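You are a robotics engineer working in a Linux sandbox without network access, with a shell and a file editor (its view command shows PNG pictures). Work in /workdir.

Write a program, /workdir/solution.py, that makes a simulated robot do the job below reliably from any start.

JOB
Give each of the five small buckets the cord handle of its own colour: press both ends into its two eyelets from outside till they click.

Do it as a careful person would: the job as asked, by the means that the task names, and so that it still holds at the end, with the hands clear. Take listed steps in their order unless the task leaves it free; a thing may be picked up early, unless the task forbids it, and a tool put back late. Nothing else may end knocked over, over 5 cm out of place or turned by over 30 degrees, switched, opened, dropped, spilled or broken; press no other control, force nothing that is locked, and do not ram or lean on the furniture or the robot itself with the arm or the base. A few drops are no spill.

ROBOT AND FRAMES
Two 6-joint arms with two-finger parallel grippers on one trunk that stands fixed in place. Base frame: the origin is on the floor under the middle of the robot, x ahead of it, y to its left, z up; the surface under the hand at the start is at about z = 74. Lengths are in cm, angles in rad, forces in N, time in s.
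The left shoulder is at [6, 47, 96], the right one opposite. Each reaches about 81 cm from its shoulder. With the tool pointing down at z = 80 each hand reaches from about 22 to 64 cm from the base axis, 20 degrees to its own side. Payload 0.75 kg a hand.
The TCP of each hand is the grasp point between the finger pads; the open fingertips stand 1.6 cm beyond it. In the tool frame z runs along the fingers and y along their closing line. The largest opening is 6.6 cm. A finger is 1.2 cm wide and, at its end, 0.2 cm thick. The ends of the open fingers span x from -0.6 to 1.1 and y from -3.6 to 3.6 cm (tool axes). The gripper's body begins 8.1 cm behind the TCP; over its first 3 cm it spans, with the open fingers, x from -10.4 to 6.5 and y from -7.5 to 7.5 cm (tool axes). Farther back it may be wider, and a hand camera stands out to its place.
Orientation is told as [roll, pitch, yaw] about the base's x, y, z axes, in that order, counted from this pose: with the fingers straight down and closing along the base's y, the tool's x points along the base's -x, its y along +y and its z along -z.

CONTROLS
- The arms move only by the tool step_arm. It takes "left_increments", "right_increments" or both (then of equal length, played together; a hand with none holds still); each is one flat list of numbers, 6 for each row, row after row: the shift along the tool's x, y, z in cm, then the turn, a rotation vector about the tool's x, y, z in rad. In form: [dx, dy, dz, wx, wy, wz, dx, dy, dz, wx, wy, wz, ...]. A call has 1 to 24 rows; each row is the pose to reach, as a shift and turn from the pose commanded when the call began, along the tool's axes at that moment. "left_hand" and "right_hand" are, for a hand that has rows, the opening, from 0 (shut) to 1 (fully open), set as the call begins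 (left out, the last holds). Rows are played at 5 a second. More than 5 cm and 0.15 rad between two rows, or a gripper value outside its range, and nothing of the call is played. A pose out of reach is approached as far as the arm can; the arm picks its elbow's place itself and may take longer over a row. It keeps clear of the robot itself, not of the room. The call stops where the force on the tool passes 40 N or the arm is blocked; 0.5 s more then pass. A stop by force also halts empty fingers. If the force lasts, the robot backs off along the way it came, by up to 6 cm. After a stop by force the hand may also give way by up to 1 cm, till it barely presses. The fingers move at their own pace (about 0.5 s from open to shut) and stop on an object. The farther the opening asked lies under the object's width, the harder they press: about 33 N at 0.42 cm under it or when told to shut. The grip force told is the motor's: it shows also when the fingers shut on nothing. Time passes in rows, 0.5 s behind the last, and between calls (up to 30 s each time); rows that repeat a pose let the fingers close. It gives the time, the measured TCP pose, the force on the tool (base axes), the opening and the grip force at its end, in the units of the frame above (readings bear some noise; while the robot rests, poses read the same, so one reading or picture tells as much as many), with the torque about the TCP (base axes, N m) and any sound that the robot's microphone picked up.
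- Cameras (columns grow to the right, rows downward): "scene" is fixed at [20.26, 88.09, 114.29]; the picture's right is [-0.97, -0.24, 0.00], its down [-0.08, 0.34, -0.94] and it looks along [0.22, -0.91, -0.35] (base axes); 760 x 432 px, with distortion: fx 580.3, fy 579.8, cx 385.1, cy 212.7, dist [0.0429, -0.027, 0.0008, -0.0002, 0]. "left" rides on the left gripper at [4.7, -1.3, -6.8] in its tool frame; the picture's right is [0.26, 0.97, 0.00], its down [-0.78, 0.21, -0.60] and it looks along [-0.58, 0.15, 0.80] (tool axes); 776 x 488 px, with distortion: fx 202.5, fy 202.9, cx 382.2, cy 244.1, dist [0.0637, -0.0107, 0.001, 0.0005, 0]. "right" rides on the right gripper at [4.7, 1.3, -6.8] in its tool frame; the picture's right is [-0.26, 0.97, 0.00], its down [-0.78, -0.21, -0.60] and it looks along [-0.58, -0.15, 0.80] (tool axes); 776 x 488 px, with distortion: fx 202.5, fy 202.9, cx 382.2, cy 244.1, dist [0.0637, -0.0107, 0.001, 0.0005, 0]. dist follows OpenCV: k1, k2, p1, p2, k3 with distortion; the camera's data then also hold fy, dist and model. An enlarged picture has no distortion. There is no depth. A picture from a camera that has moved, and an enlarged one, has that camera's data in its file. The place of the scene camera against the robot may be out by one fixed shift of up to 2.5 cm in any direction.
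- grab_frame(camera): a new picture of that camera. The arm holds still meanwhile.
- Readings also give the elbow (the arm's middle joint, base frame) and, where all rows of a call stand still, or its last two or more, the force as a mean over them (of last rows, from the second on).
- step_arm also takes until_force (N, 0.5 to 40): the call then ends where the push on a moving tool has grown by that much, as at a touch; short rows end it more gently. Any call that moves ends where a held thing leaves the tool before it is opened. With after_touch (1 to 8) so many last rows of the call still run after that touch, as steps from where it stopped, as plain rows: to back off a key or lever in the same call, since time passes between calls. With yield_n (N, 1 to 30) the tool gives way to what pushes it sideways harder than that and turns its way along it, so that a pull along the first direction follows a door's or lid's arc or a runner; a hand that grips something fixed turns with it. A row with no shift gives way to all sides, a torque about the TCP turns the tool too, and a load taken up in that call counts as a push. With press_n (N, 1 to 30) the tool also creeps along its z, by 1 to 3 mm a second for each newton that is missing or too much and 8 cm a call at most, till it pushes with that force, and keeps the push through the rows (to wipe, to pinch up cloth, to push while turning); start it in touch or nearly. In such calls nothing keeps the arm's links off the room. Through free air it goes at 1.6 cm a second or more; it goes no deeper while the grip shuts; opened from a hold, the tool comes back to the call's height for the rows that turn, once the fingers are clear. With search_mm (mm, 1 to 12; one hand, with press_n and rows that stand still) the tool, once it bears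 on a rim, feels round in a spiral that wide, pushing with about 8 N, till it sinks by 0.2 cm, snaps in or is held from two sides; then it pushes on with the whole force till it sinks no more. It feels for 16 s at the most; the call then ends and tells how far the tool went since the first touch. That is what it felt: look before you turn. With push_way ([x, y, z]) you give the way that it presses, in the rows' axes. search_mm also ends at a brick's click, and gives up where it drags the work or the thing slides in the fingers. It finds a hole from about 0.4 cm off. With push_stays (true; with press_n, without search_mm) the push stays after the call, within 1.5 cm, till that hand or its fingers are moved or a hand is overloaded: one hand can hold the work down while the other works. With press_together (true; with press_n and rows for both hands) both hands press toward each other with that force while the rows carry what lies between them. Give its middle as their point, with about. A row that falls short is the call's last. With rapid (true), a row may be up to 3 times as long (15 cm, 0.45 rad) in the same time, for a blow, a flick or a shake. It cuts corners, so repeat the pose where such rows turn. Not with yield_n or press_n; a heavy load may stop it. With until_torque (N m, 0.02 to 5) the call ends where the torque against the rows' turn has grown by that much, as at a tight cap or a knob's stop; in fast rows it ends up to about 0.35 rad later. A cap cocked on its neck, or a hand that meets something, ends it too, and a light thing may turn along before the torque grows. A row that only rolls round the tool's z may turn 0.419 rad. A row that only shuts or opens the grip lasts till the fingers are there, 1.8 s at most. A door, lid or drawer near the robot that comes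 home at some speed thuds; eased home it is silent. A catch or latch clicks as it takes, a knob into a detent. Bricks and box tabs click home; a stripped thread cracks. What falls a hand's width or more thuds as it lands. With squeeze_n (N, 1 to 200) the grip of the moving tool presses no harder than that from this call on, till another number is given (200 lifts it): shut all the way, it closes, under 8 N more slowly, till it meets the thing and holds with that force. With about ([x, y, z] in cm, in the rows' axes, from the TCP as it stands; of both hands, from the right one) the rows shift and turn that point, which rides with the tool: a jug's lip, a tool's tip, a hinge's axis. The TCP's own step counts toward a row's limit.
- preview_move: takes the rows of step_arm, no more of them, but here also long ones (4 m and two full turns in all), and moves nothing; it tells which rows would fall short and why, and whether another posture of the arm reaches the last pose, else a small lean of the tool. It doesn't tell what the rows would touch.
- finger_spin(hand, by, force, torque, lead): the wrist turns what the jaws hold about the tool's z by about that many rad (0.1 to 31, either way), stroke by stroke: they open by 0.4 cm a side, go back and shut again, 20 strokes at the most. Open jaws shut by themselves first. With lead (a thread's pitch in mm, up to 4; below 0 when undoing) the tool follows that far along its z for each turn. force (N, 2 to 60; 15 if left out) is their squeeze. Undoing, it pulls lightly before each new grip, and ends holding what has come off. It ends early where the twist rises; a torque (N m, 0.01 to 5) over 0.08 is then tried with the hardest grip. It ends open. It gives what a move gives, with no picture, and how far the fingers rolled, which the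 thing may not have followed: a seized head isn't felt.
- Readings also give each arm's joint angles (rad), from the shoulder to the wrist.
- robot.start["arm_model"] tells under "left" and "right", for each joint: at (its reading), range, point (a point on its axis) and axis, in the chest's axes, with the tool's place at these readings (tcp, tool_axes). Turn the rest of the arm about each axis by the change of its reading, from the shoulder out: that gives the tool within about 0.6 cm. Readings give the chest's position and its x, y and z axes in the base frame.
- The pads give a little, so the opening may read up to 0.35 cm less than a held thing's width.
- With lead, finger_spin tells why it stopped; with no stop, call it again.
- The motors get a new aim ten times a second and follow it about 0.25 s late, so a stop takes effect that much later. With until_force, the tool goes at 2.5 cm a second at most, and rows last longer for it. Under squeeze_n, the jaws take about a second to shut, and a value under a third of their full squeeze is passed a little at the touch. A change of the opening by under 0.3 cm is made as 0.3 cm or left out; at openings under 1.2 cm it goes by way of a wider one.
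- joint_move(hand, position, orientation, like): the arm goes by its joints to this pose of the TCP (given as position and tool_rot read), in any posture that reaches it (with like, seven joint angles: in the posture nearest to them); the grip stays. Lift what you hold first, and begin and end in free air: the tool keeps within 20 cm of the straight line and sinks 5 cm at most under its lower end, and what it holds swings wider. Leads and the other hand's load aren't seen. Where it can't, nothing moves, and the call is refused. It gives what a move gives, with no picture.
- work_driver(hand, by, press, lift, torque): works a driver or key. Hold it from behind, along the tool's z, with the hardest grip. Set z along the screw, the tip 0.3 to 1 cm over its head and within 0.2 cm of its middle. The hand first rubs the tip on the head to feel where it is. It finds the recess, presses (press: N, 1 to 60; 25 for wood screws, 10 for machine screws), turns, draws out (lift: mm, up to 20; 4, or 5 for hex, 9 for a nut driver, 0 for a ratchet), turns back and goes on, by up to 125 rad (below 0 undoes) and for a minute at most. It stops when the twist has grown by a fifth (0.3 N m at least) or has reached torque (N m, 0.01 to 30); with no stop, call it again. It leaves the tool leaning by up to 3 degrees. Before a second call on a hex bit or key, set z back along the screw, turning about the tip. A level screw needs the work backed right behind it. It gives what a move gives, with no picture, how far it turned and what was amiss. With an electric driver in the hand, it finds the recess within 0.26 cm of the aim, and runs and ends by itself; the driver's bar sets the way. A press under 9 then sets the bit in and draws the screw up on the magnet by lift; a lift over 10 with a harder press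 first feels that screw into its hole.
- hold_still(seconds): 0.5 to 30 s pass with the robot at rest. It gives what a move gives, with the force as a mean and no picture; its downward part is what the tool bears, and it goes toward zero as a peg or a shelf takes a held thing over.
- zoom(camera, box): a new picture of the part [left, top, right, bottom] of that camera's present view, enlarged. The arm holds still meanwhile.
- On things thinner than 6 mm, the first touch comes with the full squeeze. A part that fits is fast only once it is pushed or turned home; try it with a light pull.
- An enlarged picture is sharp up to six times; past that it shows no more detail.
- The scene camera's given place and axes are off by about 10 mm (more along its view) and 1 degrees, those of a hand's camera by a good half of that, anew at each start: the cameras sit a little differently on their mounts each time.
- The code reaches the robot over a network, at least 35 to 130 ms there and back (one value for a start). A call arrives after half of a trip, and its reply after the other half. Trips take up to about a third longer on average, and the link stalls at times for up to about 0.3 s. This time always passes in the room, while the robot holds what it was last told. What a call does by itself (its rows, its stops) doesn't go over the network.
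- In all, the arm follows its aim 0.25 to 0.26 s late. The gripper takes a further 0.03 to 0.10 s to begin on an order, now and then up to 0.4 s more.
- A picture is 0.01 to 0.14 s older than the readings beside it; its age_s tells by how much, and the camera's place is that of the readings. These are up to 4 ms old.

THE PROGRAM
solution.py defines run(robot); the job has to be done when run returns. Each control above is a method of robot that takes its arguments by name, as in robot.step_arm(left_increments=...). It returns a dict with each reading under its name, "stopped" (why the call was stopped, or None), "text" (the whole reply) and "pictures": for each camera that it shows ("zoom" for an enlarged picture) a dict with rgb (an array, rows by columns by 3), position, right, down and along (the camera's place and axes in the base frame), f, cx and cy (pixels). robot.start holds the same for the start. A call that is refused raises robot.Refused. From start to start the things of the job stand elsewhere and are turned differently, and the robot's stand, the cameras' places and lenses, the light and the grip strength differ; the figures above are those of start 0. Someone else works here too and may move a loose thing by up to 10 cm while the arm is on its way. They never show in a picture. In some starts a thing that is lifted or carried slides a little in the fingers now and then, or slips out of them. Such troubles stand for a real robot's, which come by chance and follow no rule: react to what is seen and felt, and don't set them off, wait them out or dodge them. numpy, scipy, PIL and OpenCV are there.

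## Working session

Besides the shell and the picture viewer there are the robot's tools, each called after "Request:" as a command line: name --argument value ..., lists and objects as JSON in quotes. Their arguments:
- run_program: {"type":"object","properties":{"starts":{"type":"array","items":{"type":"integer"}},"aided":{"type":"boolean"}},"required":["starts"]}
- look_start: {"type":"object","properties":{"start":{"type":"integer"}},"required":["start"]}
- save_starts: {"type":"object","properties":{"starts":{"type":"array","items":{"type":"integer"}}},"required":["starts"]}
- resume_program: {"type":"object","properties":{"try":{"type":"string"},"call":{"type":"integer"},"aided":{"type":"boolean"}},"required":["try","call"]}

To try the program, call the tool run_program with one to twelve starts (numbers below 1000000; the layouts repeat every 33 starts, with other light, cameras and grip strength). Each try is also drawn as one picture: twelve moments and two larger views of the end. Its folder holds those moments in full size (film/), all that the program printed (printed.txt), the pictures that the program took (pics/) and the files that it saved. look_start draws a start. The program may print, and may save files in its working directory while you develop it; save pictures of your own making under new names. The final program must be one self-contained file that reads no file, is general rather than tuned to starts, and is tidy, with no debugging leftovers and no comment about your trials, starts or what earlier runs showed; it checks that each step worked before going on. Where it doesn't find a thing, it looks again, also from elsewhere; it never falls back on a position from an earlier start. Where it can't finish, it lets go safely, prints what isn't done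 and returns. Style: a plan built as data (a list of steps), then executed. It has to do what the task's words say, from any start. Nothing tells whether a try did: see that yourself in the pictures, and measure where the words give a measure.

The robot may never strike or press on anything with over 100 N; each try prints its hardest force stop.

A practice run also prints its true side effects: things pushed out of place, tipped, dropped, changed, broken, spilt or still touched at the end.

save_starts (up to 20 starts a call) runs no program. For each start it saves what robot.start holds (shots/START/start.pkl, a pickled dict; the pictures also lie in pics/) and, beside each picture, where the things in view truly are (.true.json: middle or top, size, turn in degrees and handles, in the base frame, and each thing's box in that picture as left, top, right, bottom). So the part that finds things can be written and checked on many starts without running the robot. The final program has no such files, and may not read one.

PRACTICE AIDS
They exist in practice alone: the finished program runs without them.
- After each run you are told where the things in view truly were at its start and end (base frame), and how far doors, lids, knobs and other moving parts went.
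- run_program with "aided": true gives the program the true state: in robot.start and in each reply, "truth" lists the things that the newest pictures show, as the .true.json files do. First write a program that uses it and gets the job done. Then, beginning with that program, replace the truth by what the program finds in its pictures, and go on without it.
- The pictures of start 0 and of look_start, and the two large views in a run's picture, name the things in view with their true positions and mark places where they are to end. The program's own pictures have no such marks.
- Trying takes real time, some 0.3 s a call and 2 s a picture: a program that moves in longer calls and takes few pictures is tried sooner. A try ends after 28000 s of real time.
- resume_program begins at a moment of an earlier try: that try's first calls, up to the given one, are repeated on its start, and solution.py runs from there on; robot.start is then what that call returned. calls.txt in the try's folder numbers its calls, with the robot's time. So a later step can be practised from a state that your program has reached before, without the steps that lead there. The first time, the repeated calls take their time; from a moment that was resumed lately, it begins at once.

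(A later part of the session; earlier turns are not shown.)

```bash
cd /workdir && cat src/e_survey.py src/f_plan.py
```

```text
BUCKET_VIEWS = [((40, 32, 103), 0.0, 0.45, 0.0), ((42, 10, 103), 0.0, 0.45, 0.0)]
CORD_VIEWS = [((34, 8, 103), 0.0, 0.0, 0.0), ((34, 38, 103), 0.0, 0.0, 0.0)]
MIDDLE_VIEWS = [((34, 6, 103), -0.4, 0.0, 0.0)]
SIDE_VIEWS = [((37, 52, 102), 0.0, 0.0, 0.0), ((42, 38, 98), -1.6, 0.0, 0.0), ((42, 12, 98), -1.6, 0.0, 0.0), ((42, 24, 98), 1.3, 0.0, 0.0)]


def varied(poses, attempt):
    """The same viewpoints, shifted and turned a little otherwise for each attempt."""
    return [(np.add(place, [0, 5 * np.sin(attempt) ** 2, 2 * np.sin(2 * attempt)]), yaw + 0.25 * np.sin(4 * attempt), *rest) for place, yaw, *rest in poses]


class Bucket:
    """What is known of one bucket and of the cord of its colour."""

    def __init__(self, colour):
        self.colour = colour
        self.place, self.angle, self.home = None, 0.0, None
        self.roll, self.allowance = 0.0, None
        self.ends, self.close_seen, self.cord = [], [], np.zeros((0, 3))
        self.taken, self.seated, self.squeezes, self.troubles = False, 0, 0, 0

    def stands_at(self, place):
        self.place = np.r_[place[:2], RIM_Z]

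    def eyelet(self, toward):
        """Place and axes of the eyelet that faces most nearly along a direction."""
        outward = heading(self.angle) * np.sign(heading(self.angle) @ toward)
        return self.place + EYE_OUT * outward - EYE_DROP * UP, axes_along(outward)


def wood_tint(views):
    """The table's own colour in this camera."""
    grid = plan_grid((30, -40), (50, 40), 0.5, TABLE_Z)
    tints = np.vstack([tint(sample(v.rgb, v.pixels(grid)))[v.clear(v.pixels(grid))] for v in views])
    return np.median(tints[tints[:, 1] > 0.15], 0)


def peep_offset(arm, picture):
    """How far beside a held pin an eyelet has to be, for this camera to see it through the slit between the fingers."""
    view, rot = arm.view_from(picture, np.zeros(3), np.eye(3), width=1.12), held_axes(SLOPE)
    view.hide(GRASP + lathe(PLUG_BODY + PLUG_BARB, 12) @ rot.T)
    offsets = np.arange(-1.6, 1.61, 0.1)[:, None] * [0, 1, 0]
    shares = view.clear(view.pixels(GRASP + offsets[:, None] + lathe([(1.8, HOLE_RADIUS), (1.8, EYE_RADIUS)]) @ rot.T)).mean(1)
    note("peep", arm.side, arm.mount[0], shares.max(), offsets[(np.minimum(shares, 0.8) - 0.15 * np.abs(offsets[:, 1])).argmax()])
    return offsets[(np.minimum(shares, 0.8) - 0.15 * np.abs(offsets[:, 1])).argmax()]


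def group_labels(places, distance):
    if len(places) < 2:
        return np.zeros(len(places), int)
    return fcluster(linkage(np.array(places)[:, :2], "average"), distance, "distance") - 1


def plug_middle(place, axes):
    return place - axes[:, 0]


def rims_in(view):
    fits = [fit_rim(view, centre, radius) for centre, radius in find_rims(view)]
    return [(centre, axis) for centre, axis, share in fits if share > 0.6]


def calibrate(rig, shots):
    """Finds the joint errors with which all views agree on where the buckets stand."""
    sightings = []
    for arm, picture, joints in shots:
        place, rot = arm.pose_at(joints)
        sightings += [(arm, joints, rot.T @ (centre - place), rot.T @ axis, centre) for centre, axis in rims_in(arm.view(picture, joints))]
    if len(sightings) < 5:
        raise Trouble("too few buckets were seen")
    seen = np.array([sighting[4] for sighting in sightings])
    groups = group_labels(seen, 7)

    def misfit(x):
        rig.left.bias, rig.right.bias = x[:6], x[6:12]
        errors = [x[:12] / np.tile([0.02, 0.02, 0.02, 0.04, 0.04, 0.06], 2)]
        for (arm, joints, centre, axis, _), group in zip(sightings, groups):
            place, rot = arm.pose_at(joints)
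            rim = np.r_[x[12 + 2 * group:14 + 2 * group], RIM_Z]
            errors += [(place + rot @ centre - rim) / (0.1 + 0.005 * np.linalg.norm(centre)), (rot @ axis)[:2] / 0.02]
        return np.concatenate(errors)

    start = np.r_[np.zeros(12), np.ravel([seen[groups == group, :2].mean(0) for group in range(groups.max() + 1)])]
    misfit(least_squares(misfit, least_squares(misfit, start, loss="soft_l1").x, loss="cauchy", f_scale=1.5).x)


class Scene:
    """The table and the things on it, as last seen."""

    def __init__(self, rig):
        self.rig = rig
        self.buckets = [Bucket(colour) for colour in TINTS]
        self.near, self.sides, self.far = None, None, None

    def standing(self, but=None):
        return [bucket for bucket in self.buckets if bucket.place is not None and bucket is not but]

    def shoot(self, poses):
        shots = []
        for arm in self.rig.free_arms():
            arm.other.park()
            for pose in poses:
                arm.travel(*arm.mirrored(pose), Arm.WIDE)
                shots.append((arm, arm.picture(), arm.joints))
        return shots

    def survey(self):
        """Calibrates both hands and maps the table."""
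        shots = self.shoot(BUCKET_VIEWS + CORD_VIEWS + SIDE_VIEWS)
        for arm in self.rig.arms:
            own = [(picture, joints) for owner, picture, joints in shots if owner is arm]
            arm.mount = fit_mount([picture for picture, _ in own], *arm.mount, arm.width)
            arm.wood, arm.peep = wood_tint([arm.view(*shot) for shot in own]), peep_offset(arm, own[0][0])
        calibrate(self.rig, shots)
        views = [arm.view(picture, joints) for arm, picture, joints in shots]
        self.map_buckets(views)
        self.map_edges([self.hide_buckets(view) for view in views])
        self.map_cords(views)

    def look_again(self, poses):
        views = [arm.view(picture, joints) for arm, picture, joints in self.shoot(poses)]
        self.map_buckets(views)
        self.map_cords([self.hide_buckets(view) for view in views])

    def map_edges(self, views):
        grid = plan_grid((12, -80), (82, 80), 0.5, TABLE_Z)
        votes = np.zeros(grid.shape[:2])
        for view in views:
            pixels = view.pixels(grid)
            wooden = (tint(sample(view.rgb, pixels)) - view.wood > 0.6 * GREY).all(-1)
            votes += view.clear(pixels) * (wooden - 0.5) * unit(view.place - grid)[..., 2] ** 4
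        wooden = np.sign(votes)
        near = np.cumsum(wooden[:70, 80:-80].mean(1)).argmin()
        across_table = np.cumsum(wooden[near + 4:near + 50].mean(0) - 0.05)
        self.near, self.sides = grid[near, 0, 0], grid[0, [across_table[:160].argmin(), 160 + across_table[160:].argmax()], 1]
        ends = grid[near + np.cumsum(wooden[near:] + 0.1, 0).argmax(0), 0, 0]
        on_table = (grid[0, :, 1] > self.sides[0] + 4) & (grid[0, :, 1] < self.sides[1] - 4)
        self.far = grid[0, on_table, 1], ndimage.minimum_filter(ndimage.median_filter(ends[on_table], 25), 9)

    def map_buckets(self, views):
        """Renews the buckets' places. A rim is told by the colour under it and by which bucket stood there."""
        sightings = [(centre, wall_colours(view, centre), np.linalg.norm(centre - view.place) ** -3) for view in views for centre, _ in rims_in(view)]
        if not sightings:
            return
        centres, colours, weights = map(np.array, zip(*sightings))
        groups = group_labels(centres, 7)
        members = [groups == group for group in range(groups.max() + 1)]
        places = np.array([np.average(centres[member], 0, weights[member]) for member in members])
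        votes = np.array([colours[member].sum(0) / (colours[member].sum() + 0.04) for member in members])
        for vote, bucket in zip(votes.T, self.buckets):
            if bucket.place is not None:
                moved = np.linalg.norm(places - bucket.place, axis=1)
                vote += (1.0 * (moved < 3.5) - 0.6 * (moved > 13)) / np.sqrt([member.sum() for member in members])
        for group, index in zip(*linear_sum_assignment(-np.maximum(votes, 0.35))):
            if votes[group, index] > 0.35:
                self.buckets[index].stands_at(places[group])

    def hide_buckets(self, view):
        """Marks what the buckets cover in a view, so that their walls are not taken for cords."""
        for bucket in self.standing():
            outline = np.vstack([circle(bucket.place, RIM_RADIUS + 0.5, 16)[0], circle(bucket.place - RIM_HEIGHT * UP, FOOT_RADIUS + 0.6, 16)[0]])
            view.hide(outline)
        return view

    def map_cords(self, views):
        """Renews what is known of the loose cords, as far as these views show the table."""
        low, high = (self.near - 1, self.sides[0] + 1), (max(bucket.place[0] for bucket in self.standing()) + 4, self.sides[1] - 1)
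        grid = plan_grid(low, high, 0.2, TABLE_Z + 0.3)

        def steepness(points):
            return np.array([view.clear(view.pixels(points)) * unit(view.place - points)[..., 2] for view in views])

        steep = steepness(grid)
        steepest = steep > np.maximum(0.5, steep.max(0) - 0.02)
        for bucket in (bucket for bucket in self.buckets if not bucket.taken):
            lying, found = np.zeros(grid.shape[:2], bool), []
            for view, own in zip(views, steepest):
                match = view.match(bucket.colour)
                lying |= (sample(match, view.pixels(grid)) > 0.4) & own
                found += find_plugs(view, match, np.maximum(low, view.place[:2] - 30), np.minimum(high, view.place[:2] + 30))
            found = [end for end in found if bucket.colour != "black" or plug_middle(*end[1:])[0] > self.near + 1.2]
            found += [(0.41 if steepness(place[None]).max() > 0.8 else 0.7, place, axes) for place, axes in bucket.ends]
            groups = group_labels([plug_middle(*end[1:]) for end in found], 1.6)
            ends = [[end for end, label in zip(found, groups) if label == group] for group in set(groups)]
            ends.sort(key=lambda sightings: -sum((score - 0.4) ** 2 for score, _, _ in sightings))
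            bucket.ends = [max(sightings, key=lambda end: end[0])[1:] for sightings in ends[:2]]
            bucket.ends = [next((close for close in bucket.close_seen[::-1] if np.linalg.norm(plug_middle(*close) - plug_middle(*end)) < 1.2
                                 and abs(close[1][:, 0] @ end[1][:, 0]) > 0.9), end) for end in bucket.ends]
            unseen = bucket.cord[steepness(bucket.cord).max(0) < 0.5] if len(bucket.cord) else bucket.cord
            bucket.cord = np.vstack([grid[lying & (grid[..., 0] > self.near + 1.5)], unseen])


FINGER_SECTIONS = [(1.6, -0.55, 0.55, 0.25), (0.3, -1.0, 0.8, 0.8), (-1.0, -1.4, 1.05, 1.35), (-2.0, -1.8, 1.4, 2.0),
                   (-3.0, -2.1, 1.7, 2.6), (-4.5, -2.7, 2.1, 3.6), (-6.3, -3.3, 2.3, 4.0)]
HAND_BOXES = [((-3, -7.5, -11), (3, 7.5, -8.1)), ((-10.5, -2.5, -14), (-3, 2.5, -10)), ((3, -3, -12), (7, 3, -6.3))]
PLUG_OPENING, WALL_OPENING = 2.8, 2.8
WORK_ROLL = 0.25


def hand_points(opening):
    """Points all over the fingers and the gripper's body, in tool axes."""
    fingers = [(x, side * (opening / 2 + thick * share), z) for z, back, front, thick in FINGER_SECTIONS
               for side in (-1, 1) for x, share in ((back, 0.3), (0, 1), (front, 1))]
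    return np.vstack([fingers] + [list(product(*(np.linspace(a, b, int((b - a) / 2) + 2) for a, b in zip(*box)))) for box in HAND_BOXES])


OPEN_HAND, SHUT_HAND = hand_points(PLUG_OPENING), hand_points(1.0)


def crowding(gap, wanted=2.0, least=0.4):
    return np.inf if gap < least else 2 * max(0.0, wanted - gap) ** 2


def cheapest(options):
    """The option whose first item, its cost, is lowest; None if none is possible."""
    return min((option for option in options if np.isfinite(option[0])), key=lambda option: option[0], default=None)


def gaps(scene, points, but=None):
    """How far points keep from the buckets and from what stands behind them."""
    x, y, z = np.moveaxis(points, -1, 0)
    gap = np.interp(y, *scene.far) - x + 0.25 * (z - TABLE_Z)
    for bucket in scene.standing(but):
        gap = np.minimum(gap, np.maximum(np.hypot(x - bucket.place[0], y - bucket.place[1]) - RIM_RADIUS, z - RIM_Z - RIM_ROLL))
        for side in (-7.5, 7.5) if bucket.seated else ():
            plug = bucket.place + side * heading(bucket.angle)
            gap = np.minimum(gap, np.maximum(np.hypot(x - plug[0], y - plug[1]) - 1.2, z - RIM_Z))
    return gap


def hand_gap(scene, arm, place, rot, hand=OPEN_HAND, but=None):
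    """The room round a hand, which also has to keep out of the other arm's corner."""
    points = place + hand @ rot.T
    return min(gaps(scene, points, but).min(), (arm.sign * points[:, 1]).min() + 32)


def plan_pick(scene, bucket):
    """The best way to take an end of a bucket's cord: cost, arm, end, pitch, roll."""
    if bucket.place is None:
        return None
    options, ends, but = [], bucket.ends, None
    if bucket.seated:
        place, axes = bucket.eyelet(heading(bucket.angle))
        ends, but = [(place, axes * [-1, -1, 1])], bucket
    strange = np.vstack([other.cord for other in scene.buckets if other is not bucket])
    for end, arm in product(ends, scene.rig.arms):
        local = (strange - end[0]) @ end[1] + [1.0, 0, 0]
        clutter = min(12.0, 0.2 * np.sum((np.abs(local) < [1.3, 1.9, 3.0]).all(1)))
        handover = np.clip(arm.sign * bucket.place[1], 0, 8)
        for pitch, roll in product((SLOPE, 0.1, 0.3), (0, -0.15, 0.15, -0.3, 0.3, -0.42, 0.42)):
            place, rot = plug_grasp(*end, pitch, roll)
            cost = arm.strain(place, rot) + 0.1 * sum(arm.strain([*place[:2], level], rot) for level in np.linspace(CLEAR_Z, place[2] + 5, 3))
            cost += crowding(hand_gap(scene, arm, place, rot, but=but))
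            options.append((cost + clutter + handover + 10 * abs(pitch - SLOPE) + 25 * roll ** 2, arm, end, pitch, roll))
    return cheapest(options)


def plug_grasp(place, axes, pitch, roll):
    """The tool's pose for holding a plug that has its front face at a place."""
    rot = facing(bearing(axes[:, 0]), pitch + np.arcsin(axes[2, 0]), roll)
    return place - rot @ GRASP, rot


def standing_costs(scene, bucket, places):
    """How ill each place suits a bucket: near an edge, near other buckets, or on cords."""
    room = gaps(scene, places, bucket) - RIM_RADIUS
    edge = np.minimum.reduce([places[:, 0] - scene.near, places[:, 1] - scene.sides[0], scene.sides[1] - places[:, 1]]) - FOOT_RADIUS
    costs = np.where((room < 0.8) | (edge < 1.5), np.inf, 2 * np.maximum(2 - room, 0) ** 2 + 0.3 * np.maximum(5 - edge, 0) ** 2)
    for other in scene.buckets:
        if len(other.cord):
            under = np.clip((FOOT_RADIUS + 2 - cdist(places[:, :2], other.cord[:, :2])) / 1.5, 0, 1)
            costs += np.minimum(0.15 * under.sum(1), 6)
        for place, axes in other.ends:
            costs += 15 * np.clip(FOOT_RADIUS + 2.6 - np.linalg.norm((places - place + 0.7 * axes[:, 0])[:, :2], axis=1), 0, 2)
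    return costs


def pick_costs(scene):
    """How hard it is to get at all the cords that still lie on the table."""
    plans = [plan_pick(scene, bucket) for bucket in scene.buckets if bucket.ends]
    return sum(min(plan[0], 60) if plan else 60 for plan in plans)


def plan_rest_spot(scene, bucket):
    """A place for a bucket near its home, but out of the way of the cords still to be taken: cost, place."""
    was = bucket.place, bucket.angle
    home, bucket.angle = bucket.home or was
    places = home + plan_grid((-18, -16), (4.1, 16.1), 2.0, 0).reshape(-1, 3)
    costs = standing_costs(scene, bucket, places) + np.linalg.norm(places - home, axis=1)
    for side in (-9, 9) if bucket.seated else ():
        costs += 2 * np.maximum(2.5 - gaps(scene, places + side * heading(bucket.angle) - 3 * UP, bucket), 0) ** 2
    bucket.place = home + [100, 0, 0]
    best, least = (np.inf,), pick_costs(scene)
    for index in np.argsort(costs)[:60]:
        if costs[index] + least < best[0]:
            bucket.place = places[index]
            best = cheapest([best, (costs[index] + pick_costs(scene), places[index])])
    bucket.place, bucket.angle = was
    return cheapest([best])


def press_cost(scene, bucket, centre, angle, roll):
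    """How ill a bucket's place and turn suit the two hands at its eyelets."""
    cost = 0.0
    for arm in scene.rig.arms:
        outward = arm.sign * heading(angle % np.pi)
        place, rot = plug_grasp(centre + EYE_OUT * outward - EYE_DROP * UP, axes_along(-outward), SLOPE, roll)
        cost += arm.strain(place, rot) + max(abs(outward[0]) - 0.5, 0) ** 2 * 150
        cost += 12 * (arm.sign * roll < 0) * max(abs(arm.peep[1]) - abs(arm.other.peep[1]) - 0.3, 0)
        if np.isfinite(cost):
            loop = place + np.array([3.5 * outward, 6 * outward]) - UP
            cost += crowding(min(hand_gap(scene, arm, place + 2 * outward, rot, but=bucket), gaps(scene, loop, bucket).min()))
    return cost


def stands_ready(scene, bucket):
    """Whether a bucket has been brought and still stands fit for pressing."""
    if bucket.allowance: note("ready?", bucket.place, bucket.angle, press_cost(scene, bucket, bucket.place, bucket.angle, bucket.roll), bucket.allowance)
    return bool(bucket.allowance) and bucket.place[0] > scene.near + FOOT_RADIUS and (
        press_cost(scene, bucket, bucket.place, bucket.angle, bucket.roll) < bucket.allowance)


def plan_work_spot(scene, bucket):
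    """Where both hands can best get at a bucket's eyelets: cost, place, angle, roll of the hands."""
    places = plan_grid((scene.near + 6, -21), (55, 21.1), 1.0, RIM_Z).reshape(-1, 3)
    costs = standing_costs(scene, bucket, places) + 0.004 * places[:, 1] ** 2
    best = (np.inf,)
    for index in np.argsort(costs):
        for skew, roll in product((0, -0.3, 0.3), (-WORK_ROLL, WORK_ROLL)):
            cost, pose = costs[index] + 15 * skew ** 2, (places[index], np.pi / 2 + skew, roll)
            if cost < best[0]:
                best = cheapest([best, (cost + press_cost(scene, bucket, *pose), *pose)]) or best
    return cheapest([best])


def plan_way(scene, bucket, goal, swing):
    """A bucket's way between the others, by one corner: cost, and the places and turns at the corner and the end."""
    corners = plan_grid((scene.near + 5, scene.sides[0] + 6), (58, scene.sides[1] - 6), 2.0, RIM_Z).reshape(-1, 1, 3)
    corners = np.vstack([corners, [[(bucket.place + goal) / 2]]])
    parts = np.linspace(0, 1, 21)[1:, None]
    path = np.hstack([bucket.place + parts * (corners - bucket.place), corners + parts * (goal - corners)])
    length = np.linalg.norm(corners - bucket.place, axis=2) + np.linalg.norm(corners - goal, axis=2)
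    room = gaps(scene, path, bucket) - RIM_RADIUS
    least = min(0.5, gaps(scene, bucket.place, bucket) - RIM_RADIUS - 0.1)
    costs = np.where(room.min(1) < least, np.inf, 0.05 * length[:, 0] + 3 * (np.maximum(2.5 - room, 0) ** 2).mean(1))
    options = []
    for share in (0.5, 0.0, 1.0):
        angles = bucket.angle + swing * np.r_[share * parts[:, 0], share + (1 - share) * parts[:, 0]]
        lobes = 7.5 * np.array([heading(angle) for angle in angles])
        plugs = np.minimum(gaps(scene, path + lobes, bucket), gaps(scene, path - lobes, bucket))
        total = costs + 3 * bool(bucket.seated) * (np.maximum(2.5 - plugs, 0) ** 2).mean(1)
        options.append((total.min(), [(corners[total.argmin(), 0], share * swing), (goal, swing)]))
    return options


def wall_grasp(centre, angle, side, pitch):
    """The tool's pose for holding a bucket by its wall."""
    return centre + 5.8 * heading(angle) - 0.7 * UP, facing(angle + side * np.pi / 2, pitch, side * 0.12)


def plan_carry(scene, bucket, arms, goal, swings):
    """The best way to carry a bucket to a place, turning it by one of some angles: cost, arm, grasp, way."""
    best = (np.inf,)
    for swing, (base, way), arm in ((s, way, arm) for s in swings for way in plan_way(scene, bucket, goal, s) for arm in arms):
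        for offset, side, pitch in product((0.7, 1.1, 1.57, 2.05, 2.45, -0.7, -1.1, -1.57, -2.05, -2.45), (-1, 1), (0.0, 0.25, 0.5)):
            cost, rolls = base + swings[swing] + 2 * abs(pitch - 0.25), []
            for (centre, turned), hand in zip([(bucket.place, 0.0)] + way, (OPEN_HAND, SHUT_HAND, OPEN_HAND)):
                if cost >= best[0]:
                    break
                place, rot = wall_grasp(centre, bucket.angle + offset + turned, side, pitch)
                cost += 0.6 * arm.strain(place, rot) + 0.2 * arm.strain([*place[:2], CLEAR_Z], rot)
                if cost < best[0]:
                    cost += crowding(hand_gap(scene, arm, place, rot, hand, bucket))
                    rolls.append(arm.sign * (arm.posture(place, rot) @ [-1, 0, 0, 0, 0, 1]) - turned)
            if cost < best[0] and np.ptp(rolls) < np.pi:
                best = cost, arm, (offset, side, pitch), way
    return cheapest([best])
```

```bash
cd /workdir && sed -n 1,330p src/g_job.py
```

```text
HANGING = (35, 17, 128), np.pi / 2, -0.2, -0.8
TAKING = (35, -14, 97), np.pi - 1.65, SLOPE - np.pi / 2, 0.0
ABREAST = (33, 8.5, 106), 0.0, 0.3, -0.3
LYING_SLACK = (1.2, 1.2, 0.25, 0.06, 0.2)
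HANGING_SLACK = (2.0, 2.0, 1.3, 0.12, 0.15)
NEAR_SLACK = (0.45, 0.45, 0.35, 0.06, 0.1)


class Plug:
    """A cord end between the fingers, in tool axes."""

    def __init__(self, place, rot):
        self.place, self.rot = place * [1, 0, 1], axes_along(rot[:, 0] * [1, 0, 1], -UP)
        self.seated = False

    @property
    def tip(self):
        return self.place + PIN_LENGTH * self.rot[:, 0]

    @property
    def slope(self):
        return float(np.arcsin(self.rot[2, 0]))

    @property
    def fault(self):
        """Over 1 if the plug sits too ill in the fingers to be pressed home."""
        x, _, z = self.place - self.rot[:, 0]
        return max(abs(x + 0.15) / 0.42, (z - 1.0) / 0.4, (1.0 - z) / 0.8, abs(self.slope - SLOPE) / 0.18)


def locate_plug(arm, colour, place, axes, slack):
    """The pose of a loose plug that is expected at a place, give or take some slack."""
    view = arm.peer(place - axes[:, 0], 3.0 + 4 * slack[0])
    guesses = [(place, axes)] + [(place - 2 * axes[:, 0], axes * [-1, -1, 1])] * (slack is LYING_SLACK)
    place, axes, score = max((fit_plug(view, *guess, slack, colour) for guess in guesses), key=lambda fit: fit[2])
    note("plug", round(score, 2), 0, place, axes[:, 0], "in hand", (place - arm.pose[0]) @ arm.pose[1], axes[:, 0] @ arm.pose[1])
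    if score < 0.42:
        raise Trouble(f"the {colour} cord's end is not where it was")
    return np.maximum(place, [-np.inf, -np.inf, TABLE_Z + 0.1]), axes


def measure_plug(arm):
    """Looks how the plug sits in the fingers now; it may have slid or pivoted."""
    plug = arm.plug
    view = arm.view_from(arm.enlarged(arm.at(plug.place + [0.4, 0, 0]), 4.2), np.zeros(3), np.eye(3), [-arm.sign])
    place, rot, score = fit_plug(view, plug.place, plug.rot, (0.08, 0.04, 0.08, 0.05, 0.04))
    for slope in (-0.5, -0.25, 0.0, 0.2, 0.45) if score < 0.58 else ():
        axes = held_axes(slope)
        fit = fit_plug(view, np.array([0, 0, 1.1]) + 1.1 * axes[:, 0], axes, (0.3, 0.04, 0.25, 0.12, 0.04))
        if fit[2] - 0.06 > score:
            place, rot, score = fit[0], fit[1], fit[2] - 0.06
    plug.place, plug.rot = place, rot
    note("held", arm.side, arm.plug.place, arm.plug.rot[:, 0], round(score, 2), "fault", round(arm.plug.fault, 2))


def shut_on_plug(arm, place, axes):
    at, rot = arm.pose
    arm.grip(0)
    note("shut", arm.width, arm.read("gripper_force"))
    if 0.9 < arm.width < 1.35:
        arm.plug = Plug((place - at) @ rot, rot.T @ axes)
        measure_plug(arm)
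    if not arm.plug or arm.plug.fault > 2.5:
        let_go(arm)
        raise Trouble("the fingers did not get the plug properly")


def let_go(arm):
    arm.plug = None
    arm.grip(PLUG_OPENING)


def check_grips(rig):
    for arm in rig.holders():
        if arm.width < 0.75:
            raise Trouble(f"the plug has left the {arm.side} hand")


def pick_cord(scene, bucket):
    """Takes up the cord by one end: a loose one from the table, or the one that sits in the bucket already."""
    rig = scene.rig
    if bucket.seated == 2 or rig.holders():
        return
    plan = plan_pick(scene, bucket)
    note("pick plan", plan and (round(plan[0], 1), plan[1].side, plan[2][0], plan[3:]))
    if not plan:
        raise Trouble(f"the {bucket.colour} bucket or a free end of its cord was not found")
    _, arm, end, pitch, roll = plan
    place, axes = end
    arm.other.park()
    at, rot = plug_grasp(place, axes, pitch, roll)
    arm.travel([*at[:2], CLEAR_Z], rot, PLUG_OPENING)
    scene.map_buckets([arm.view(arm.picture())])
    for height, slack, opening in ((5.0, LYING_SLACK, None), (1.8, NEAR_SLACK, None), (0.8 * abs(roll) - 0.03, NEAR_SLACK, 2.2)):
        at, rot = plug_grasp(place, axes, pitch, roll)
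        if hand_gap(scene, arm, at, rot, but=bucket if bucket.seated else None) < -0.6:
            raise Trouble(f"a bucket stands too near the {bucket.colour} cord's end")
        arm.go(at - min(height, 1.8) * rot[:, 2] + max(height - 1.8, 0) * UP, rot, opening, pace=2.5)
        place, axes = locate_plug(arm, bucket.colour, place, axes, slack)
        if axes[:, 0] @ end[1][:, 0] < 0:
            bucket.close_seen.append((place, axes))
            raise Trouble(f"the {bucket.colour} cord's end points the other way")
    for _ in range(2):
        error = (place - arm.at(GRASP)) @ arm.pose[1] * [1, 1, arm.read("contact_force")[2] < 6]
        if (np.abs(error) < [0.2, 0.4, 0.25]).all():
            break
        rig.nudge({arm: (GRASP, arm.at(GRASP + error))})
        place, axes = locate_plug(arm, bucket.colour, place, axes, NEAR_SLACK)
    arm.unload()
    shut_on_plug(arm, place, axes)
    arm.plug.seated = bool(bucket.seated)
    arm.rise(CLEAR_Z, pace=1.5)
    check_grips(rig)
    bucket.taken, bucket.ends, bucket.close_seen, bucket.cord = True, [], [], np.zeros((0, 3))
    arm.park()
    check_grips(rig)


def sight_bucket(scene, bucket, arm):
    """Takes a close look at a bucket for its place and, while its eyelets are empty, for its turn."""
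    options = []
    for angle, pitch in product(np.arange(16) * np.pi / 8, (0.15, 0.4)):
        rot = facing(angle + np.pi, pitch)
        place = bucket.place + 10 * heading(angle) + 11 * UP - rot @ (arm.mount[0] * [0, -1, 0])
        options.append((0.3 * arm.strain(place, rot) + crowding(hand_gap(scene, arm, place, rot), 6, 3), angle, place, rot))
    looked = []
    for _ in range(3):
        choice = cheapest((cost + 4 * np.sin(angle - bucket.angle) ** 2 + sum(12 * np.cos(angle - old) ** 4 for old in looked), angle, *pose)
                          for cost, angle, *pose in options)
        if not choice:
            break
        looked.append(choice[1])
        arm.travel(*choice[2:], Arm.WIDE)
        view = arm.peer(bucket.place, 20)
        rims = [fit_rim(view, *rim) for rim in find_rims(view, bucket.place[:2] - 2, bucket.place[:2] + 2)]
        if not rims or rims[0][2] < 0.5 or np.linalg.norm(rims[0][0] - bucket.place) > 3.5:
            break
        centre, axis, _ = rims[0]
        if scene.buckets[wall_colours(view, centre).argmax()] is not bucket:
            break
        score, _, axes = find_eyelet(view, centre, axis)
        note("sight", bucket.colour, centre, axis, round(rims[0][2], 2), "eye", round(score, 2), axes is not None and round(bearing(axes[:, 0]), 2))
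        bucket.stands_at(centre)
        if bucket.seated:
            return
        if score > 0.6:
            bucket.angle = bearing(axes[:, 0])
            return
    raise Trouble(f"the {bucket.colour} bucket is not where it was")


def carry(scene, bucket, arm, grasp, way):
    """Takes a bucket by its wall and carries it just above the table."""
    offset, side, pitch = grasp
    place, rot = wall_grasp(bucket.place, bucket.angle + offset, side, pitch)
    arm.travel(place - 4 * rot[:, 2], rot, WALL_OPENING)
    view = arm.view(arm.picture())
    centre, _, share = fit_rim(view, bucket.place)
    note("rim", centre - bucket.place, round(share, 2), view.clear(view.pixels(circle(centre, RIM_RADIUS)[0])).mean())
    if share < 0.5 * view.clear(view.pixels(circle(centre, RIM_RADIUS)[0])).mean() or np.linalg.norm(centre - bucket.place) > 1.8:
        raise Trouble(f"the {bucket.colour} bucket is not where it was")
    arm.go(*wall_grasp(centre, bucket.angle + offset, side, pitch), pace=1.0)
    arm.grip(0)
    note("shut", arm.width)
    if not 0.04 < arm.width < 0.45:
        raise Trouble(f"the fingers did not get the {bucket.colour} bucket's wall")
    (place, rot), angle = arm.pose, bucket.angle
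    arm.load = place[2]
    arm.go(place + 3 * UP, rot, pace=1.0)
    for goal, swing in way:
        if arm.width < 0.04:
            raise Trouble(f"the {bucket.colour} bucket has slipped from the fingers")
        spin = turn(swing * UP)
        arm.go(np.r_[goal[:2], centre[2] + 3] + spin @ (place - centre), spin @ rot, pace=1.8)
        bucket.stands_at(goal)
        bucket.angle = angle + swing
    set_down(arm)


def set_down(arm):
    """Lowers a carried bucket to the height at which it was taken, and lets go."""
    (place, rot), level, arm.load = arm.pose, arm.load, None
    if arm.width > 0.04:
        arm.go([*place[:2], level + 0.1], rot, pace=0.6)
    arm.grip(WALL_OPENING)
    arm.go(arm.at([0, 0, -4]), rot, pace=1.5)


def bring_bucket(scene, bucket):
    rig = scene.rig
    if bucket.seated or stands_ready(scene, bucket):
        return
    for arm in rig.free_arms():
        if np.linalg.norm((bucket.place - arm.shoulder)[:2]) > 71 or bucket.troubles > 1 and arm.sign * bucket.place[1] < 0:
            take_hanging_end(arm, bucket.colour)
    if not rig.free_arms():
        leave_end_hanging(rig.left if bucket.place[1] > 0 else rig.right)
    arm = rig.free_arms()[0]
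    scene.look_again(MIDDLE_VIEWS)
    sight_bucket(scene, bucket, arm)
    bucket.home = bucket.home or (bucket.place, bucket.angle)
    spot = plan_work_spot(scene, bucket)
    note("spot", spot)
    if not spot:
        raise Trouble(f"there is no room to work on the {bucket.colour} bucket")
    _, goal, angle, bucket.roll = spot
    swing = (angle - bucket.angle) % np.pi
    plan = plan_carry(scene, bucket, [arm], goal, {swing: 0.5 * swing, swing - np.pi: 0.5 * (np.pi - swing)})
    note("carry plan", plan and (plan[0], plan[2:]))
    if not plan:
        raise Trouble(f"the {bucket.colour} bucket cannot be brought")
    carry(scene, bucket, *plan[1:])
    sight_bucket(scene, bucket, arm)
    bucket.allowance = press_cost(scene, bucket, goal, angle, bucket.roll) + 6
    if not stands_ready(scene, bucket):
        raise Trouble(f"the {bucket.colour} bucket does not stand as it should")


def hold_abreast(rig):
    """Brings both hands, with the cord between them, side by side over the table."""
    low = {arm: arm.raised(CLEAR_Z + 6) for arm in rig.arms if arm.pose[0][2] < CLEAR_Z}
    if low:
        rig.drive(low, pace=2.0)
    rig.go({arm: arm.mirrored(ABREAST) for arm in rig.arms}, pace=2.5)


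def leave_end_hanging(arm):
    """Takes one hand's end of the cord to where it would hang, and lets go of it."""
    place, rot = arm.mirrored(TAKING)
    hold_abreast(arm.rig)
    arm.rig.go({arm: (place - rot @ GRASP + 1.5 * UP, rot), arm.other: arm.other.mirrored(HANGING)}, pace=2.5)
    let_go(arm)
    arm.go(place - 10 * rot[:, 2], rot, Arm.WIDE, pace=2.0)


def take_hanging_end(arm, colour):
    rig = arm.rig
    place, rot = arm.mirrored(TAKING)
    arm.rise(place[2] + 1)
    rig.go({arm: (place - 10 * rot[:, 2], rot), arm.other: arm.other.mirrored(HANGING)}, pace=3.0)
    arm.grip(Arm.WIDE)
    rig.wait(2.5)
    check_grips(rig)
    place, axes = locate_plug(arm, colour, place, axes_along(-UP, rot[:, 2]), HANGING_SLACK)
    for back in (3.5, 0.0):
        rot = axes_along(-axes[:, 0], rot[:, 2]) @ turn([0, -SLOPE, 0])
        arm.go(place - rot @ (GRASP + [0, 0, back - 0.1]), rot, 3.4, least=5)
        place, axes = locate_plug(arm, colour, place, axes, np.multiply(NEAR_SLACK, 1 + back / 4))
    for _ in range(3):
        if (np.abs((place - arm.at(GRASP - [0, 0, 0.1])) @ arm.pose[1]) < [0.16, 0.4, 0.2]).all():
            break
        rig.nudge({arm: (GRASP - [0, 0, 0.1], place)})
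        place, axes = locate_plug(arm, colour, place, axes, NEAR_SLACK)
    shut_on_plug(arm, place, axes)
    hold_abreast(rig)
    check_grips(rig)


def take_both_ends(scene, bucket):
    """Gets a plug into each hand, and takes anew one that sits badly."""
    rig = scene.rig
    if bucket.seated == 2:
        return
    for allowed in (0.7, 0.9, 1.1, 1.3):
        for arm in rig.free_arms():
            take_hanging_end(arm, bucket.colour)
        for arm in rig.arms:
            measure_plug(arm)
        worst = max(rig.loose_holders(), key=lambda arm: arm.plug.fault)
        if worst.plug.fault < allowed:
            return
        leave_end_hanging(worst)
    raise Trouble("the plugs keep sitting badly in the fingers")


def eyelet_view(arm, place, span):
    view = arm.peer(place, span)
    at, rot = arm.pose
    view.hide(at + (arm.plug.place + 1.06 * lathe(PLUG_BODY + PLUG_BARB, 12) @ arm.plug.rot.T) @ rot.T)
    return view


def sight_eyelets(arms, eyes, search, least=0.35):
    """Renews the pose of the open eyelet that each hand expects. Returns the hands that see none."""
    blind = []
    for arm in arms:
        view = eyelet_view(arm, eyes[arm][0], 3.0 + 1.8 * search)
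        slack = (0.3 * min(search, 2) + 0.05,) * 3 + (0.05 if search > 2 else 0.003, 0.02 + 0.06 * search)
        place, axes, edges = fit_eyelet(view, *eyes[arm], search, slack)
        note("eyelet", arm.side, place, axes[:, 0], edges, round(eyelet_score(view, place[None], axes)[0], 2), "rel", (place - arm.at(arm.plug.tip)) @ axes)
        if edges >= 15 and eyelet_score(view, place[None], axes)[0] > least:
            too_near = 0.02 * max(np.linalg.norm(place - view.place) - 12, 0)
            eyes[arm] = place + too_near * unit(place - view.place), axes_along(axes[:, 0])
        else:
            blind.append(arm)
    return blind


def pin_pose(arm, eye, roll, offset=(0, 0, 0)):
    """The tool's pose with its pin in line with an eyelet, at some offset in the eyelet's axes."""
    place, axes = eye
    rot = plug_grasp(place, -axes, np.clip(arm.plug.slope, 0.0, 0.45), roll)[1]
    return place + axes @ offset - rot @ arm.plug.tip, rot


def come_round(arms, eyes, roll, back, height):
    """Takes each loose pin to the robot's side of its eyelet, so that the cord hangs clear of the bucket.

    A hand that moves alone goes to the side that it leans to, or its body would meet the other's.
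    """
    if len(arms) == 1 and arms[0].sign * roll < 0:
        back = -3.0 * (height > 5)
    offsets = {arm: [-PIN_LENGTH, 0, max(2 * (height - 8), 0.25)] if arm.plug.seated else [1.4, arm.sign * back, height] for arm in arms}
    arms[0].rig.go({arm: pin_pose(arm, eyes[arm], roll, offsets[arm]) for arm in arms}, pace=2.0)
    check_grips(arms[0].rig)


def follow_bucket(scene, bucket, eyes):
    """Notes where the bucket has got to, which must still suit both hands."""
    if not bucket.seated:
        (left, left_axes), (right, right_axes) = (eyes[arm] for arm in scene.rig.arms)
        bucket.stands_at((left + right) / 2)
        bucket.angle = bearing(left_axes[:, 0] - right_axes[:, 0])
        if not stands_ready(scene, bucket):
            raise Trouble(f"the {bucket.colour} bucket has slid from its place")


def find_eyelets(scene, bucket, eyes):
```

```bash
cd /workdir && sed -n 330,620p src/g_job.py; cat dev/harness.py dev/e9.py; cat dev/ed.py
```

```text
def find_eyelets(scene, bucket, eyes):
    """Each hand looks for its eyelet over the edge of its fingers; the one tells where the other must be."""
    blind = arms = scene.rig.loose_holders()
    for height, search in ((8.0, 2.4), (11.0, 4.0)):
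        if blind:
            come_round(arms, eyes, bucket.roll, 7.0, height)
            blind = sight_eyelets(blind, eyes, search, 0.5)
        if len(blind) == 1 and len(arms) == 2:
            place, axes = eyes[blind[0].other]
            eyes[blind[0]] = place - 2 * EYE_OUT * axes[:, 0], axes * [-1, -1, 1]
        follow_bucket(scene, bucket, eyes)
    if blind:
        bucket.allowance = None
        raise Trouble(f"an eyelet of the {bucket.colour} bucket was not found")
    come_round(arms, eyes, bucket.roll, 6.5, 1.5)


def before(eye, gap):
    """The place to aim a pin at; it is a hair above the eyelet's middle, as the hand sinks when it pushes."""
    return eye[0] + eye[1] @ [gap, 0, 0.04]


def pin_offset(arm, eye, gap=0.0, aside=0.0):
    return (arm.at(arm.plug.tip + aside * arm.peep) - before(eye, gap)) @ eye[1]


def line_up(scene, bucket, eyes):
    """Brings the loose pins to where they go in straight while the shoulders rest. Returns the hands that see no eyelet from there."""
    arms, goals = scene.rig.loose_holders(), {}
    for _ in range(2):
        for arm in arms:
            place, rot = pin_pose(arm, eyes[arm], bucket.roll)
            goals[arm] = arm.shifted(arm.reach(place, rot), arm.plug.tip, 1.4 * eyes[arm][1][:, 0] - rot @ arm.peep, Arm.WITHOUT_SHOULDER)
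        scene.rig.drive(goals, pace=1.0, least=5)
        blind = sight_eyelets(arms, eyes, 1.2, 0.5)
        follow_bucket(scene, bucket, eyes)
        if all(np.linalg.norm(pin_offset(arm, eyes[arm], 1.4, 1)) < 0.5 for arm in arms):
            break
    return blind


def aim_pins(rig, eyes):
    """Brings each loose pin close before its hole, with a last look on the way."""
    arms = rig.loose_holders()
    for arm in arms:
        measure_plug(arm)
        if arm.plug.fault > 1.2:
            raise Trouble(f"the plug has shifted in the {arm.side} hand")
    for gap, aside in [(1.1, 1), (0.85, 1), (0.45, 0)] + [(0.25 if len(arms) == 2 else 0.15, 0)] * 5:
        astray = [arm for arm in arms if (np.abs(pin_offset(arm, eyes[arm], gap, aside)) > [0.1, 0.07, 0.07]).any()]
        if astray:
            rig.nudge({arm: (arm.plug.tip + aside * arm.peep, before(eyes[arm], gap)) for arm in astray})
        if gap == 0.85:
            sight_eyelets(arms, eyes, 0.3)


def enter_holes(rig, eyes):
    """Sets the loose pins in; two go in at one stroke, or they would fling the light bucket aside.

    Tells by how much each pin misses, as far as the cameras can see it.
    """
    arms, routes, misses = rig.loose_holders(), {}, []
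    was = [pin_offset(arm, eyes[arm]) for arm in arms]  # DEV
    for arm in arms:
        way = arm.shifted(arm.joints, arm.plug.tip, before(eyes[arm], -0.35) - arm.at(arm.plug.tip), Arm.WITHOUT_SHOULDER) - arm.joints
        start = arm.joints + arm.trim + arm.lead(arm.joints, 0.8 * np.tanh(way / 0.003))
        routes[arm] = [arm.chain(start + part * way)[:2] for part in ((1.8, 1, 1) if len(arms) == 2 else (0.2, 0.5, 0.8, 1.2))]
    rig.play(routes)
    for arm in arms:
        tip = arm.at(arm.plug.tip)
        distance, score, shown = find_washer(eyelet_view(arm, tip, 4.0), tip, eyes[arm][1], 1.3)
        if score > 8 or shown > 14:
            misses.append(distance if score > 8 else np.inf)
    note("ENTER", len(arms) - 1, [round(min(float(miss), 1.4), 2) for miss in misses], was, [pin_offset(arm, eyes[arm]) for arm in arms])
    return misses


def squeeze(rig, eyes, most, clicks):
    """Presses the plugs toward each other with growing force till so many have clicked, then eases off."""
    base = {arm: arm.inverse(*arm.aim) for arm in rig.arms}
    lean = {arm: -arm.GIVE * (eyes[arm][1][:, 0] @ arm.jacobian(arm.joints, arm.plug.tip)[:3]) for arm in rig.arms}
    for force in (7, 12, *range(15, most + 1, 2)):
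        rig.play({arm: arm.route(base[arm] + force * lean[arm], 3) for arm in rig.arms})
        note("squeeze", force, [(pin_offset(arm, eyes[arm]).round(2), (arm.read("contact_force") @ eyes[arm][1]).round()) for arm in rig.arms])
        if rig.heard.count("snap") >= clicks or sum(pin_offset(arm, eyes[arm])[0] for arm in rig.arms) < -2.2:
            break
    rig.play({arm: arm.route(base[arm] + 4 * lean[arm], 4) for arm in rig.arms})


def back_off(rig, eyes, distance):
    """Draws the loose plugs back by this much in all. Tells how far they gave."""
    arms, was = rig.loose_holders(), sum(pin_offset(arm, eyes[arm])[0] for arm in rig.arms)
    rig.nudge({arm: (arm.plug.tip, arm.at(arm.plug.tip) + eyes[arm][1] @ [distance / len(arms), 0, 0.05]) for arm in arms}, rows=5)
    note("BACK", distance, round(was, 2), round(sum(pin_offset(arm, eyes[arm])[0] for arm in rig.arms) - was, 2))
    return sum(pin_offset(arm, eyes[arm])[0] for arm in rig.arms) - was


def tell_seated(scene, bucket, eyes):
    """Finds out which one of the two plugs has gone home: it has an eyelet round it, while the other faces an open one."""
    def ringed(arm):
        face = arm.at(arm.plug.place)
        _, score, shown = find_washer(eyelet_view(arm, face, 4.0), face, eyes[arm][1], 0.3)
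        return score - 0.5 * shown

    likely, bucket.seated = max(scene.rig.arms, key=ringed), 1
    for fast in (likely, likely.other, likely):
        fast.plug.seated, fast.other.plug.seated, bucket.angle = True, False, bearing(eyes[fast][1][:, 0])
        note("FAST", fast.side)
        if not line_up(scene, bucket, eyes):
            break
    eyes[fast] = fast.at(fast.plug.place), eyes[fast][1]


def press_once(scene, bucket, eyes):
    """One go at the holes. A plug counts as home when it has clicked and stays in under a light pull."""
    rig = scene.rig
    arms, rig.heard = rig.loose_holders(), ""
    misses = enter_holes(rig, eyes)
    beside = [miss for miss in misses if miss > 0.19]
    if "snap" in rig.heard or not beside or len(beside) < len(misses) and beside[0] < 0.7:
        squeeze(rig, eyes, min(19 + 2 * bucket.squeezes, 25), max(len(arms) - len(beside), 1))
        bucket.squeezes += "snap" not in rig.heard and bool(misses)
        note("RESULT", bucket.colour, rig.heard.count("snap"))
    if "snap" not in rig.heard:
        back_off(rig, eyes, 1.6 * len(arms))
    elif back_off(rig, eyes, 1.0) < 0.55:
        bucket.seated = 2
    else:
        back_off(rig, eyes, 0.6)
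        for arm in arms:
            eyes[arm] = arm.at(arm.plug.tip) - 1.4 * eyes[arm][1][:, 0], eyes[arm][1]
        if len(arms) == 2:
            tell_seated(scene, bucket, eyes)


def press_ends_in(scene, bucket):
    rig = scene.rig
    if bucket.seated == 2:
        return
    eyes = {arm: bucket.eyelet([0, arm.sign, 0]) for arm in rig.arms}
    come_round(rig.arms, eyes, bucket.roll, 6.0, 15.0)
    if bucket.seated:
        come_round(rig.arms, eyes, bucket.roll, 7.0, 8.0)
    for attempt in range(10):
        if not attempt or line_up(scene, bucket, eyes):
            find_eyelets(scene, bucket, eyes)
            line_up(scene, bucket, eyes)
        aim_pins(rig, eyes)
        press_once(scene, bucket, eyes)
        if bucket.seated == 2:
            return
        check_grips(rig)
    raise Trouble(f"the {bucket.colour} cord's pins keep missing the holes")


def release_ends(scene, bucket):
    rig = scene.rig
    arms = rig.holders()
    for arm in arms:
        arm.plug = None
    if arms:
        rig.play({arm: [arm.aim] * 4 for arm in arms}, PLUG_OPENING)
        rig.go({arm: (arm.at([1.0, 0, -5]), arm.pose[1]) for arm in arms}, pace=1.5)
        rig.go({arm: (arm.at([6.0, 0, -7]), arm.pose[1]) for arm in arms})


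def move_to_rest(scene, bucket):
    spot = plan_rest_spot(scene, bucket)
    home, angle = bucket.home or (bucket.place, bucket.angle)
    swing = (angle - bucket.angle) % np.pi
    swings = {swing + half + extra: 8 * abs(extra) for half in (0, -np.pi) for extra in (0, -0.4, 0.4)}
    plan = spot and plan_carry(scene, bucket, scene.rig.arms, spot[1], swings)
    note("back plan", spot and spot[1] - home, plan and (plan[0], plan[1].side, plan[2:]))
    if plan:
        plan[1].other.park()
        sight_bucket(scene, bucket, plan[1])
        bucket.home = bucket.home or (bucket.place, bucket.angle)
        plan = plan_carry(scene, bucket, [plan[1]], spot[1], swings)
    if not plan:
        raise Trouble(f"the {bucket.colour} bucket cannot be put aside")
    carry(scene, bucket, *plan[1:])
    sight_bucket(scene, bucket, plan[1])


def make_room(scene, bucket):
    """Moves a bucket aside if it keeps the hands from both ends of this one's cord."""
    plan = plan_pick(scene, bucket)
    if not bucket.ends or plan and plan[0] < 30:
        return
    near = [other for other in scene.standing() if min(np.linalg.norm(other.place - place) for place, _ in bucket.ends) < 22]
    spots = {other: plan_rest_spot(scene, other) for other in near}
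    choice = cheapest((spot[0], other) for other, spot in spots.items() if spot)
    note("room", plan and plan[0], pick_costs(scene), {other.colour: spot for other, spot in spots.items()})
    if choice and choice[0] < pick_costs(scene) - 5:
        move_to_rest(scene, choice[1])


def put_back(scene, bucket):
    if bucket.home and np.linalg.norm(bucket.place - bucket.home[0]) > 3:
        scene.look_again(CORD_VIEWS)
        move_to_rest(scene, bucket)


def lay_down(scene, bucket):
    """Lowers what the hands hold to a free part of the table, and lets go."""
    rig = scene.rig
    if len(rig.holders()) == 2:
        leave_end_hanging(rig.loose_holders()[0])
    for arm in rig.holders():
        arm.other.park()
        arm.park()
        places = plan_grid((scene.near + 6, 8), (42, 36), 1.0, RIM_Z).reshape(-1, 3) * [1, arm.sign, 1]
        centre = places[standing_costs(scene, bucket if arm.plug.seated else None, places).argmin()]
        rot = facing(-arm.sign * np.pi / 2, SLOPE)
        if arm.plug.seated:
            bucket.place, bucket.angle = centre, arm.sign * np.pi / 2
        for aside, height in ((7.3, 22), (7.3, 0.2)) if arm.plug.seated else ((0, 22), (5, -8)):
            arm.go(centre + [0, arm.sign * aside, height], rot, pace=2.0)
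    release_ends(scene, bucket)


def recover(scene, bucket):
    """Brings the hands into a known state after a trouble, and looks at the table again."""
    rig = scene.rig
    rig.wait(0.5)
    for arm in rig.arms:
        if arm.load is not None:
            set_down(arm)
        if arm.width < (0.75 if arm.plug else 2.0):
            let_go(arm)
    if bucket.seated == 2 or bucket.seated and rig.holders() == rig.loose_holders():
        release_ends(scene, bucket)
    if len(rig.holders()) == 2:
        hold_abreast(rig)
    else:
        bucket.taken = bool(rig.holders() or bucket.seated)
        for arm in rig.free_arms() + rig.holders():
            arm.park()
        scene.look_again(varied(BUCKET_VIEWS + CORD_VIEWS + (SIDE_VIEWS if bucket.troubles > 1 else []), bucket.troubles))


STEPS = [make_room, pick_cord, bring_bucket, take_both_ends, press_ends_in, release_ends, put_back]
MOST_TROUBLES = 6


def make_plan(scene):
    """All steps for each bucket, beginning with the cords that are easiest to get at."""
    def difficulty(bucket):
        plan = plan_pick(scene, bucket)
        return plan[0] + 0.2 * abs(plan[2][0][1]) if plan else np.inf

    return [(step, bucket) for bucket in sorted(scene.buckets, key=difficulty) for step in STEPS]


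def mend_plan(scene, plan, bucket):
    """The plan after a trouble: this bucket's steps again, at once or after the others', or none if it is given up."""
    others = [entry for entry in plan if entry[1] is not bucket]
    again = [(step, bucket) for step in STEPS]
    if bucket.troubles > MOST_TROUBLES + 2:
        return [] if scene.rig.holders() else others
    if bucket.troubles > MOST_TROUBLES:
        return [(step, bucket) for step in (recover, lay_down, put_back)] + others
    if scene.rig.holders() or bucket.troubles % 2:
        return [(recover, bucket)] + again + others
    return [(recover, bucket)] + others + again


def execute(scene, plan):
    while plan:
        step, bucket = plan.pop(0)
        checkpoint(scene, bucket.colour + "_" + step.__name__, [(step, bucket)] + plan)
        try:
            step(scene, bucket)
        except (Trouble, scene.rig.robot.Refused) as trouble:
            note("TROUBLE", bucket.colour, step.__name__, trouble)
            bucket.troubles += 1
            plan = mend_plan(scene, plan, bucket)


def wind_up(scene):
    """Lets go, takes both hands clear and tells what is not done."""
    for arm in scene.rig.arms:
        with suppress(Trouble, scene.rig.robot.Refused):
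            if arm.plug or arm.load:
                let_go(arm)
            arm.park()
    for bucket in scene.buckets:
        if bucket.seated < 2:
            print(f"Not done: the {bucket.colour} bucket's handle has {bucket.seated} of its 2 ends in.")

# ---- development harness (not part of the final program) ----
import pickle as _pk, os as _os, traceback as _tb, time as _tm
np.set_printoptions(suppress=True, linewidth=200, precision=3)
_log = []
_logf = [None]; _base = [0]
def note(*a):
    if _logf[0] is None: _logf[0] = open('log.txt', 'w')
    print(f'[{len(_log) + _base[0]}]', ' '.join(map(str, a)).replace('array', '').replace('np.float64', ''), file=_logf[0], flush=True)
class _Spy:
    def __init__(s, robot):
        s._r = robot; s.start = robot.start; s.Refused = robot.Refused
    def __getattr__(s, name):
        f = getattr(s._r, name)
        def call(**k):
            if len(_log) > globals().get('_CAP', 1000): raise RuntimeError('dev cap')
            r = f(**k)
            e = {a: b for a, b in r.items() if a != 'pictures'}
            e['call'] = name; e['args'] = k
            for c, p in r.get('pictures', {}).items():
                e['pic'] = {a: b for a, b in p.items() if a != 'rgb'}
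                e['npic'] = sum('pic' in x for x in _log)
            _log.append(e)
            return r
        return call
def run(robot):
    try:
        _main(_Spy(robot))
    except Exception:
        note(_tb.format_exc()); print(_tb.format_exc()[-600:])
    finally:
        _pk.dump(dict(start={a: b for a, b in robot.start.items() if a != 'pictures'}, log=_log, base=_base[0]), open('log.pkl', 'wb'))
class _P(_pk.Pickler):
    def persistent_id(s, o):
        if isinstance(o, _Spy): return 'robot'
        if isinstance(o, type) and globals().get(o.__name__) is o and o.__module__ == Rig.__module__: return o.__name__
def checkpoint(scene, name, plan=None):
    if plan: scene.plan = [(f.__name__, b) for f, b in plan]
    rig = scene.rig; rig.reading = {k: v for k, v in rig.reading.items() if k != 'pictures'}
    for a in rig.arms: a.lens.rgb = a.lens.hidden = None
    _P(open(f'{len(_log) + _base[0]}_{name}.state', 'wb')).dump(scene); note('STATE', name, 'cpu', round(_tm.process_time()), 't', rig.reading['time_s'])
def load_state(robot, path):
    class U(_pk.Unpickler):
        def persistent_load(s, i): return robot if i == 'robot' else globals()[i]
    _base[0] = int(_os.path.basename(path).split('_')[0])
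    return U(open(path, 'rb')).load()
def _main(robot):
    cv2.setNumThreads(1)
    if '_STATE' in globals():
        scene=load_state(robot,_STATE); plan=[(globals()[f],b) for f,b in scene.plan][:globals().get('_N',999)]
    else:
        scene=Scene(Rig(robot)); scene.survey(); plan=make_plan(scene)
    execute(scene,plan); wind_up(scene); note('END',[(b.colour,b.seated,b.troubles) for b in scene.buckets]); checkpoint(scene,'end')
def sub(f,a,b,new):
    s=open(f).read(); i=s.index(a); j=s.index(b,i) if b else len(s); open(f,'w').write(s[:i]+new+s[j:])
def rep(f,a,b):
    s=open(f).read(); assert s.count(a)==1,(a,s.count(a)); open(f,'w').write(s.replace(a,b))
A,B,C,D,E,F,G=['/workdir/src/'+n+'.py' for n in 'a_head b_arm c_view d_see e_survey f_plan g_job'.split()]
```

```bash
cd /workdir && ls; ls tries | tail -30; grep -h REACH tries/03[5-9]*/log.txt | cut -c1-330 | head -40
```

```text
dev
pics
runs
shots
solution.py
src
start0ls: cannot access 'tries': No such file or directory
grep: tries/03[5-9]*/log.txt: No such file or directory
```

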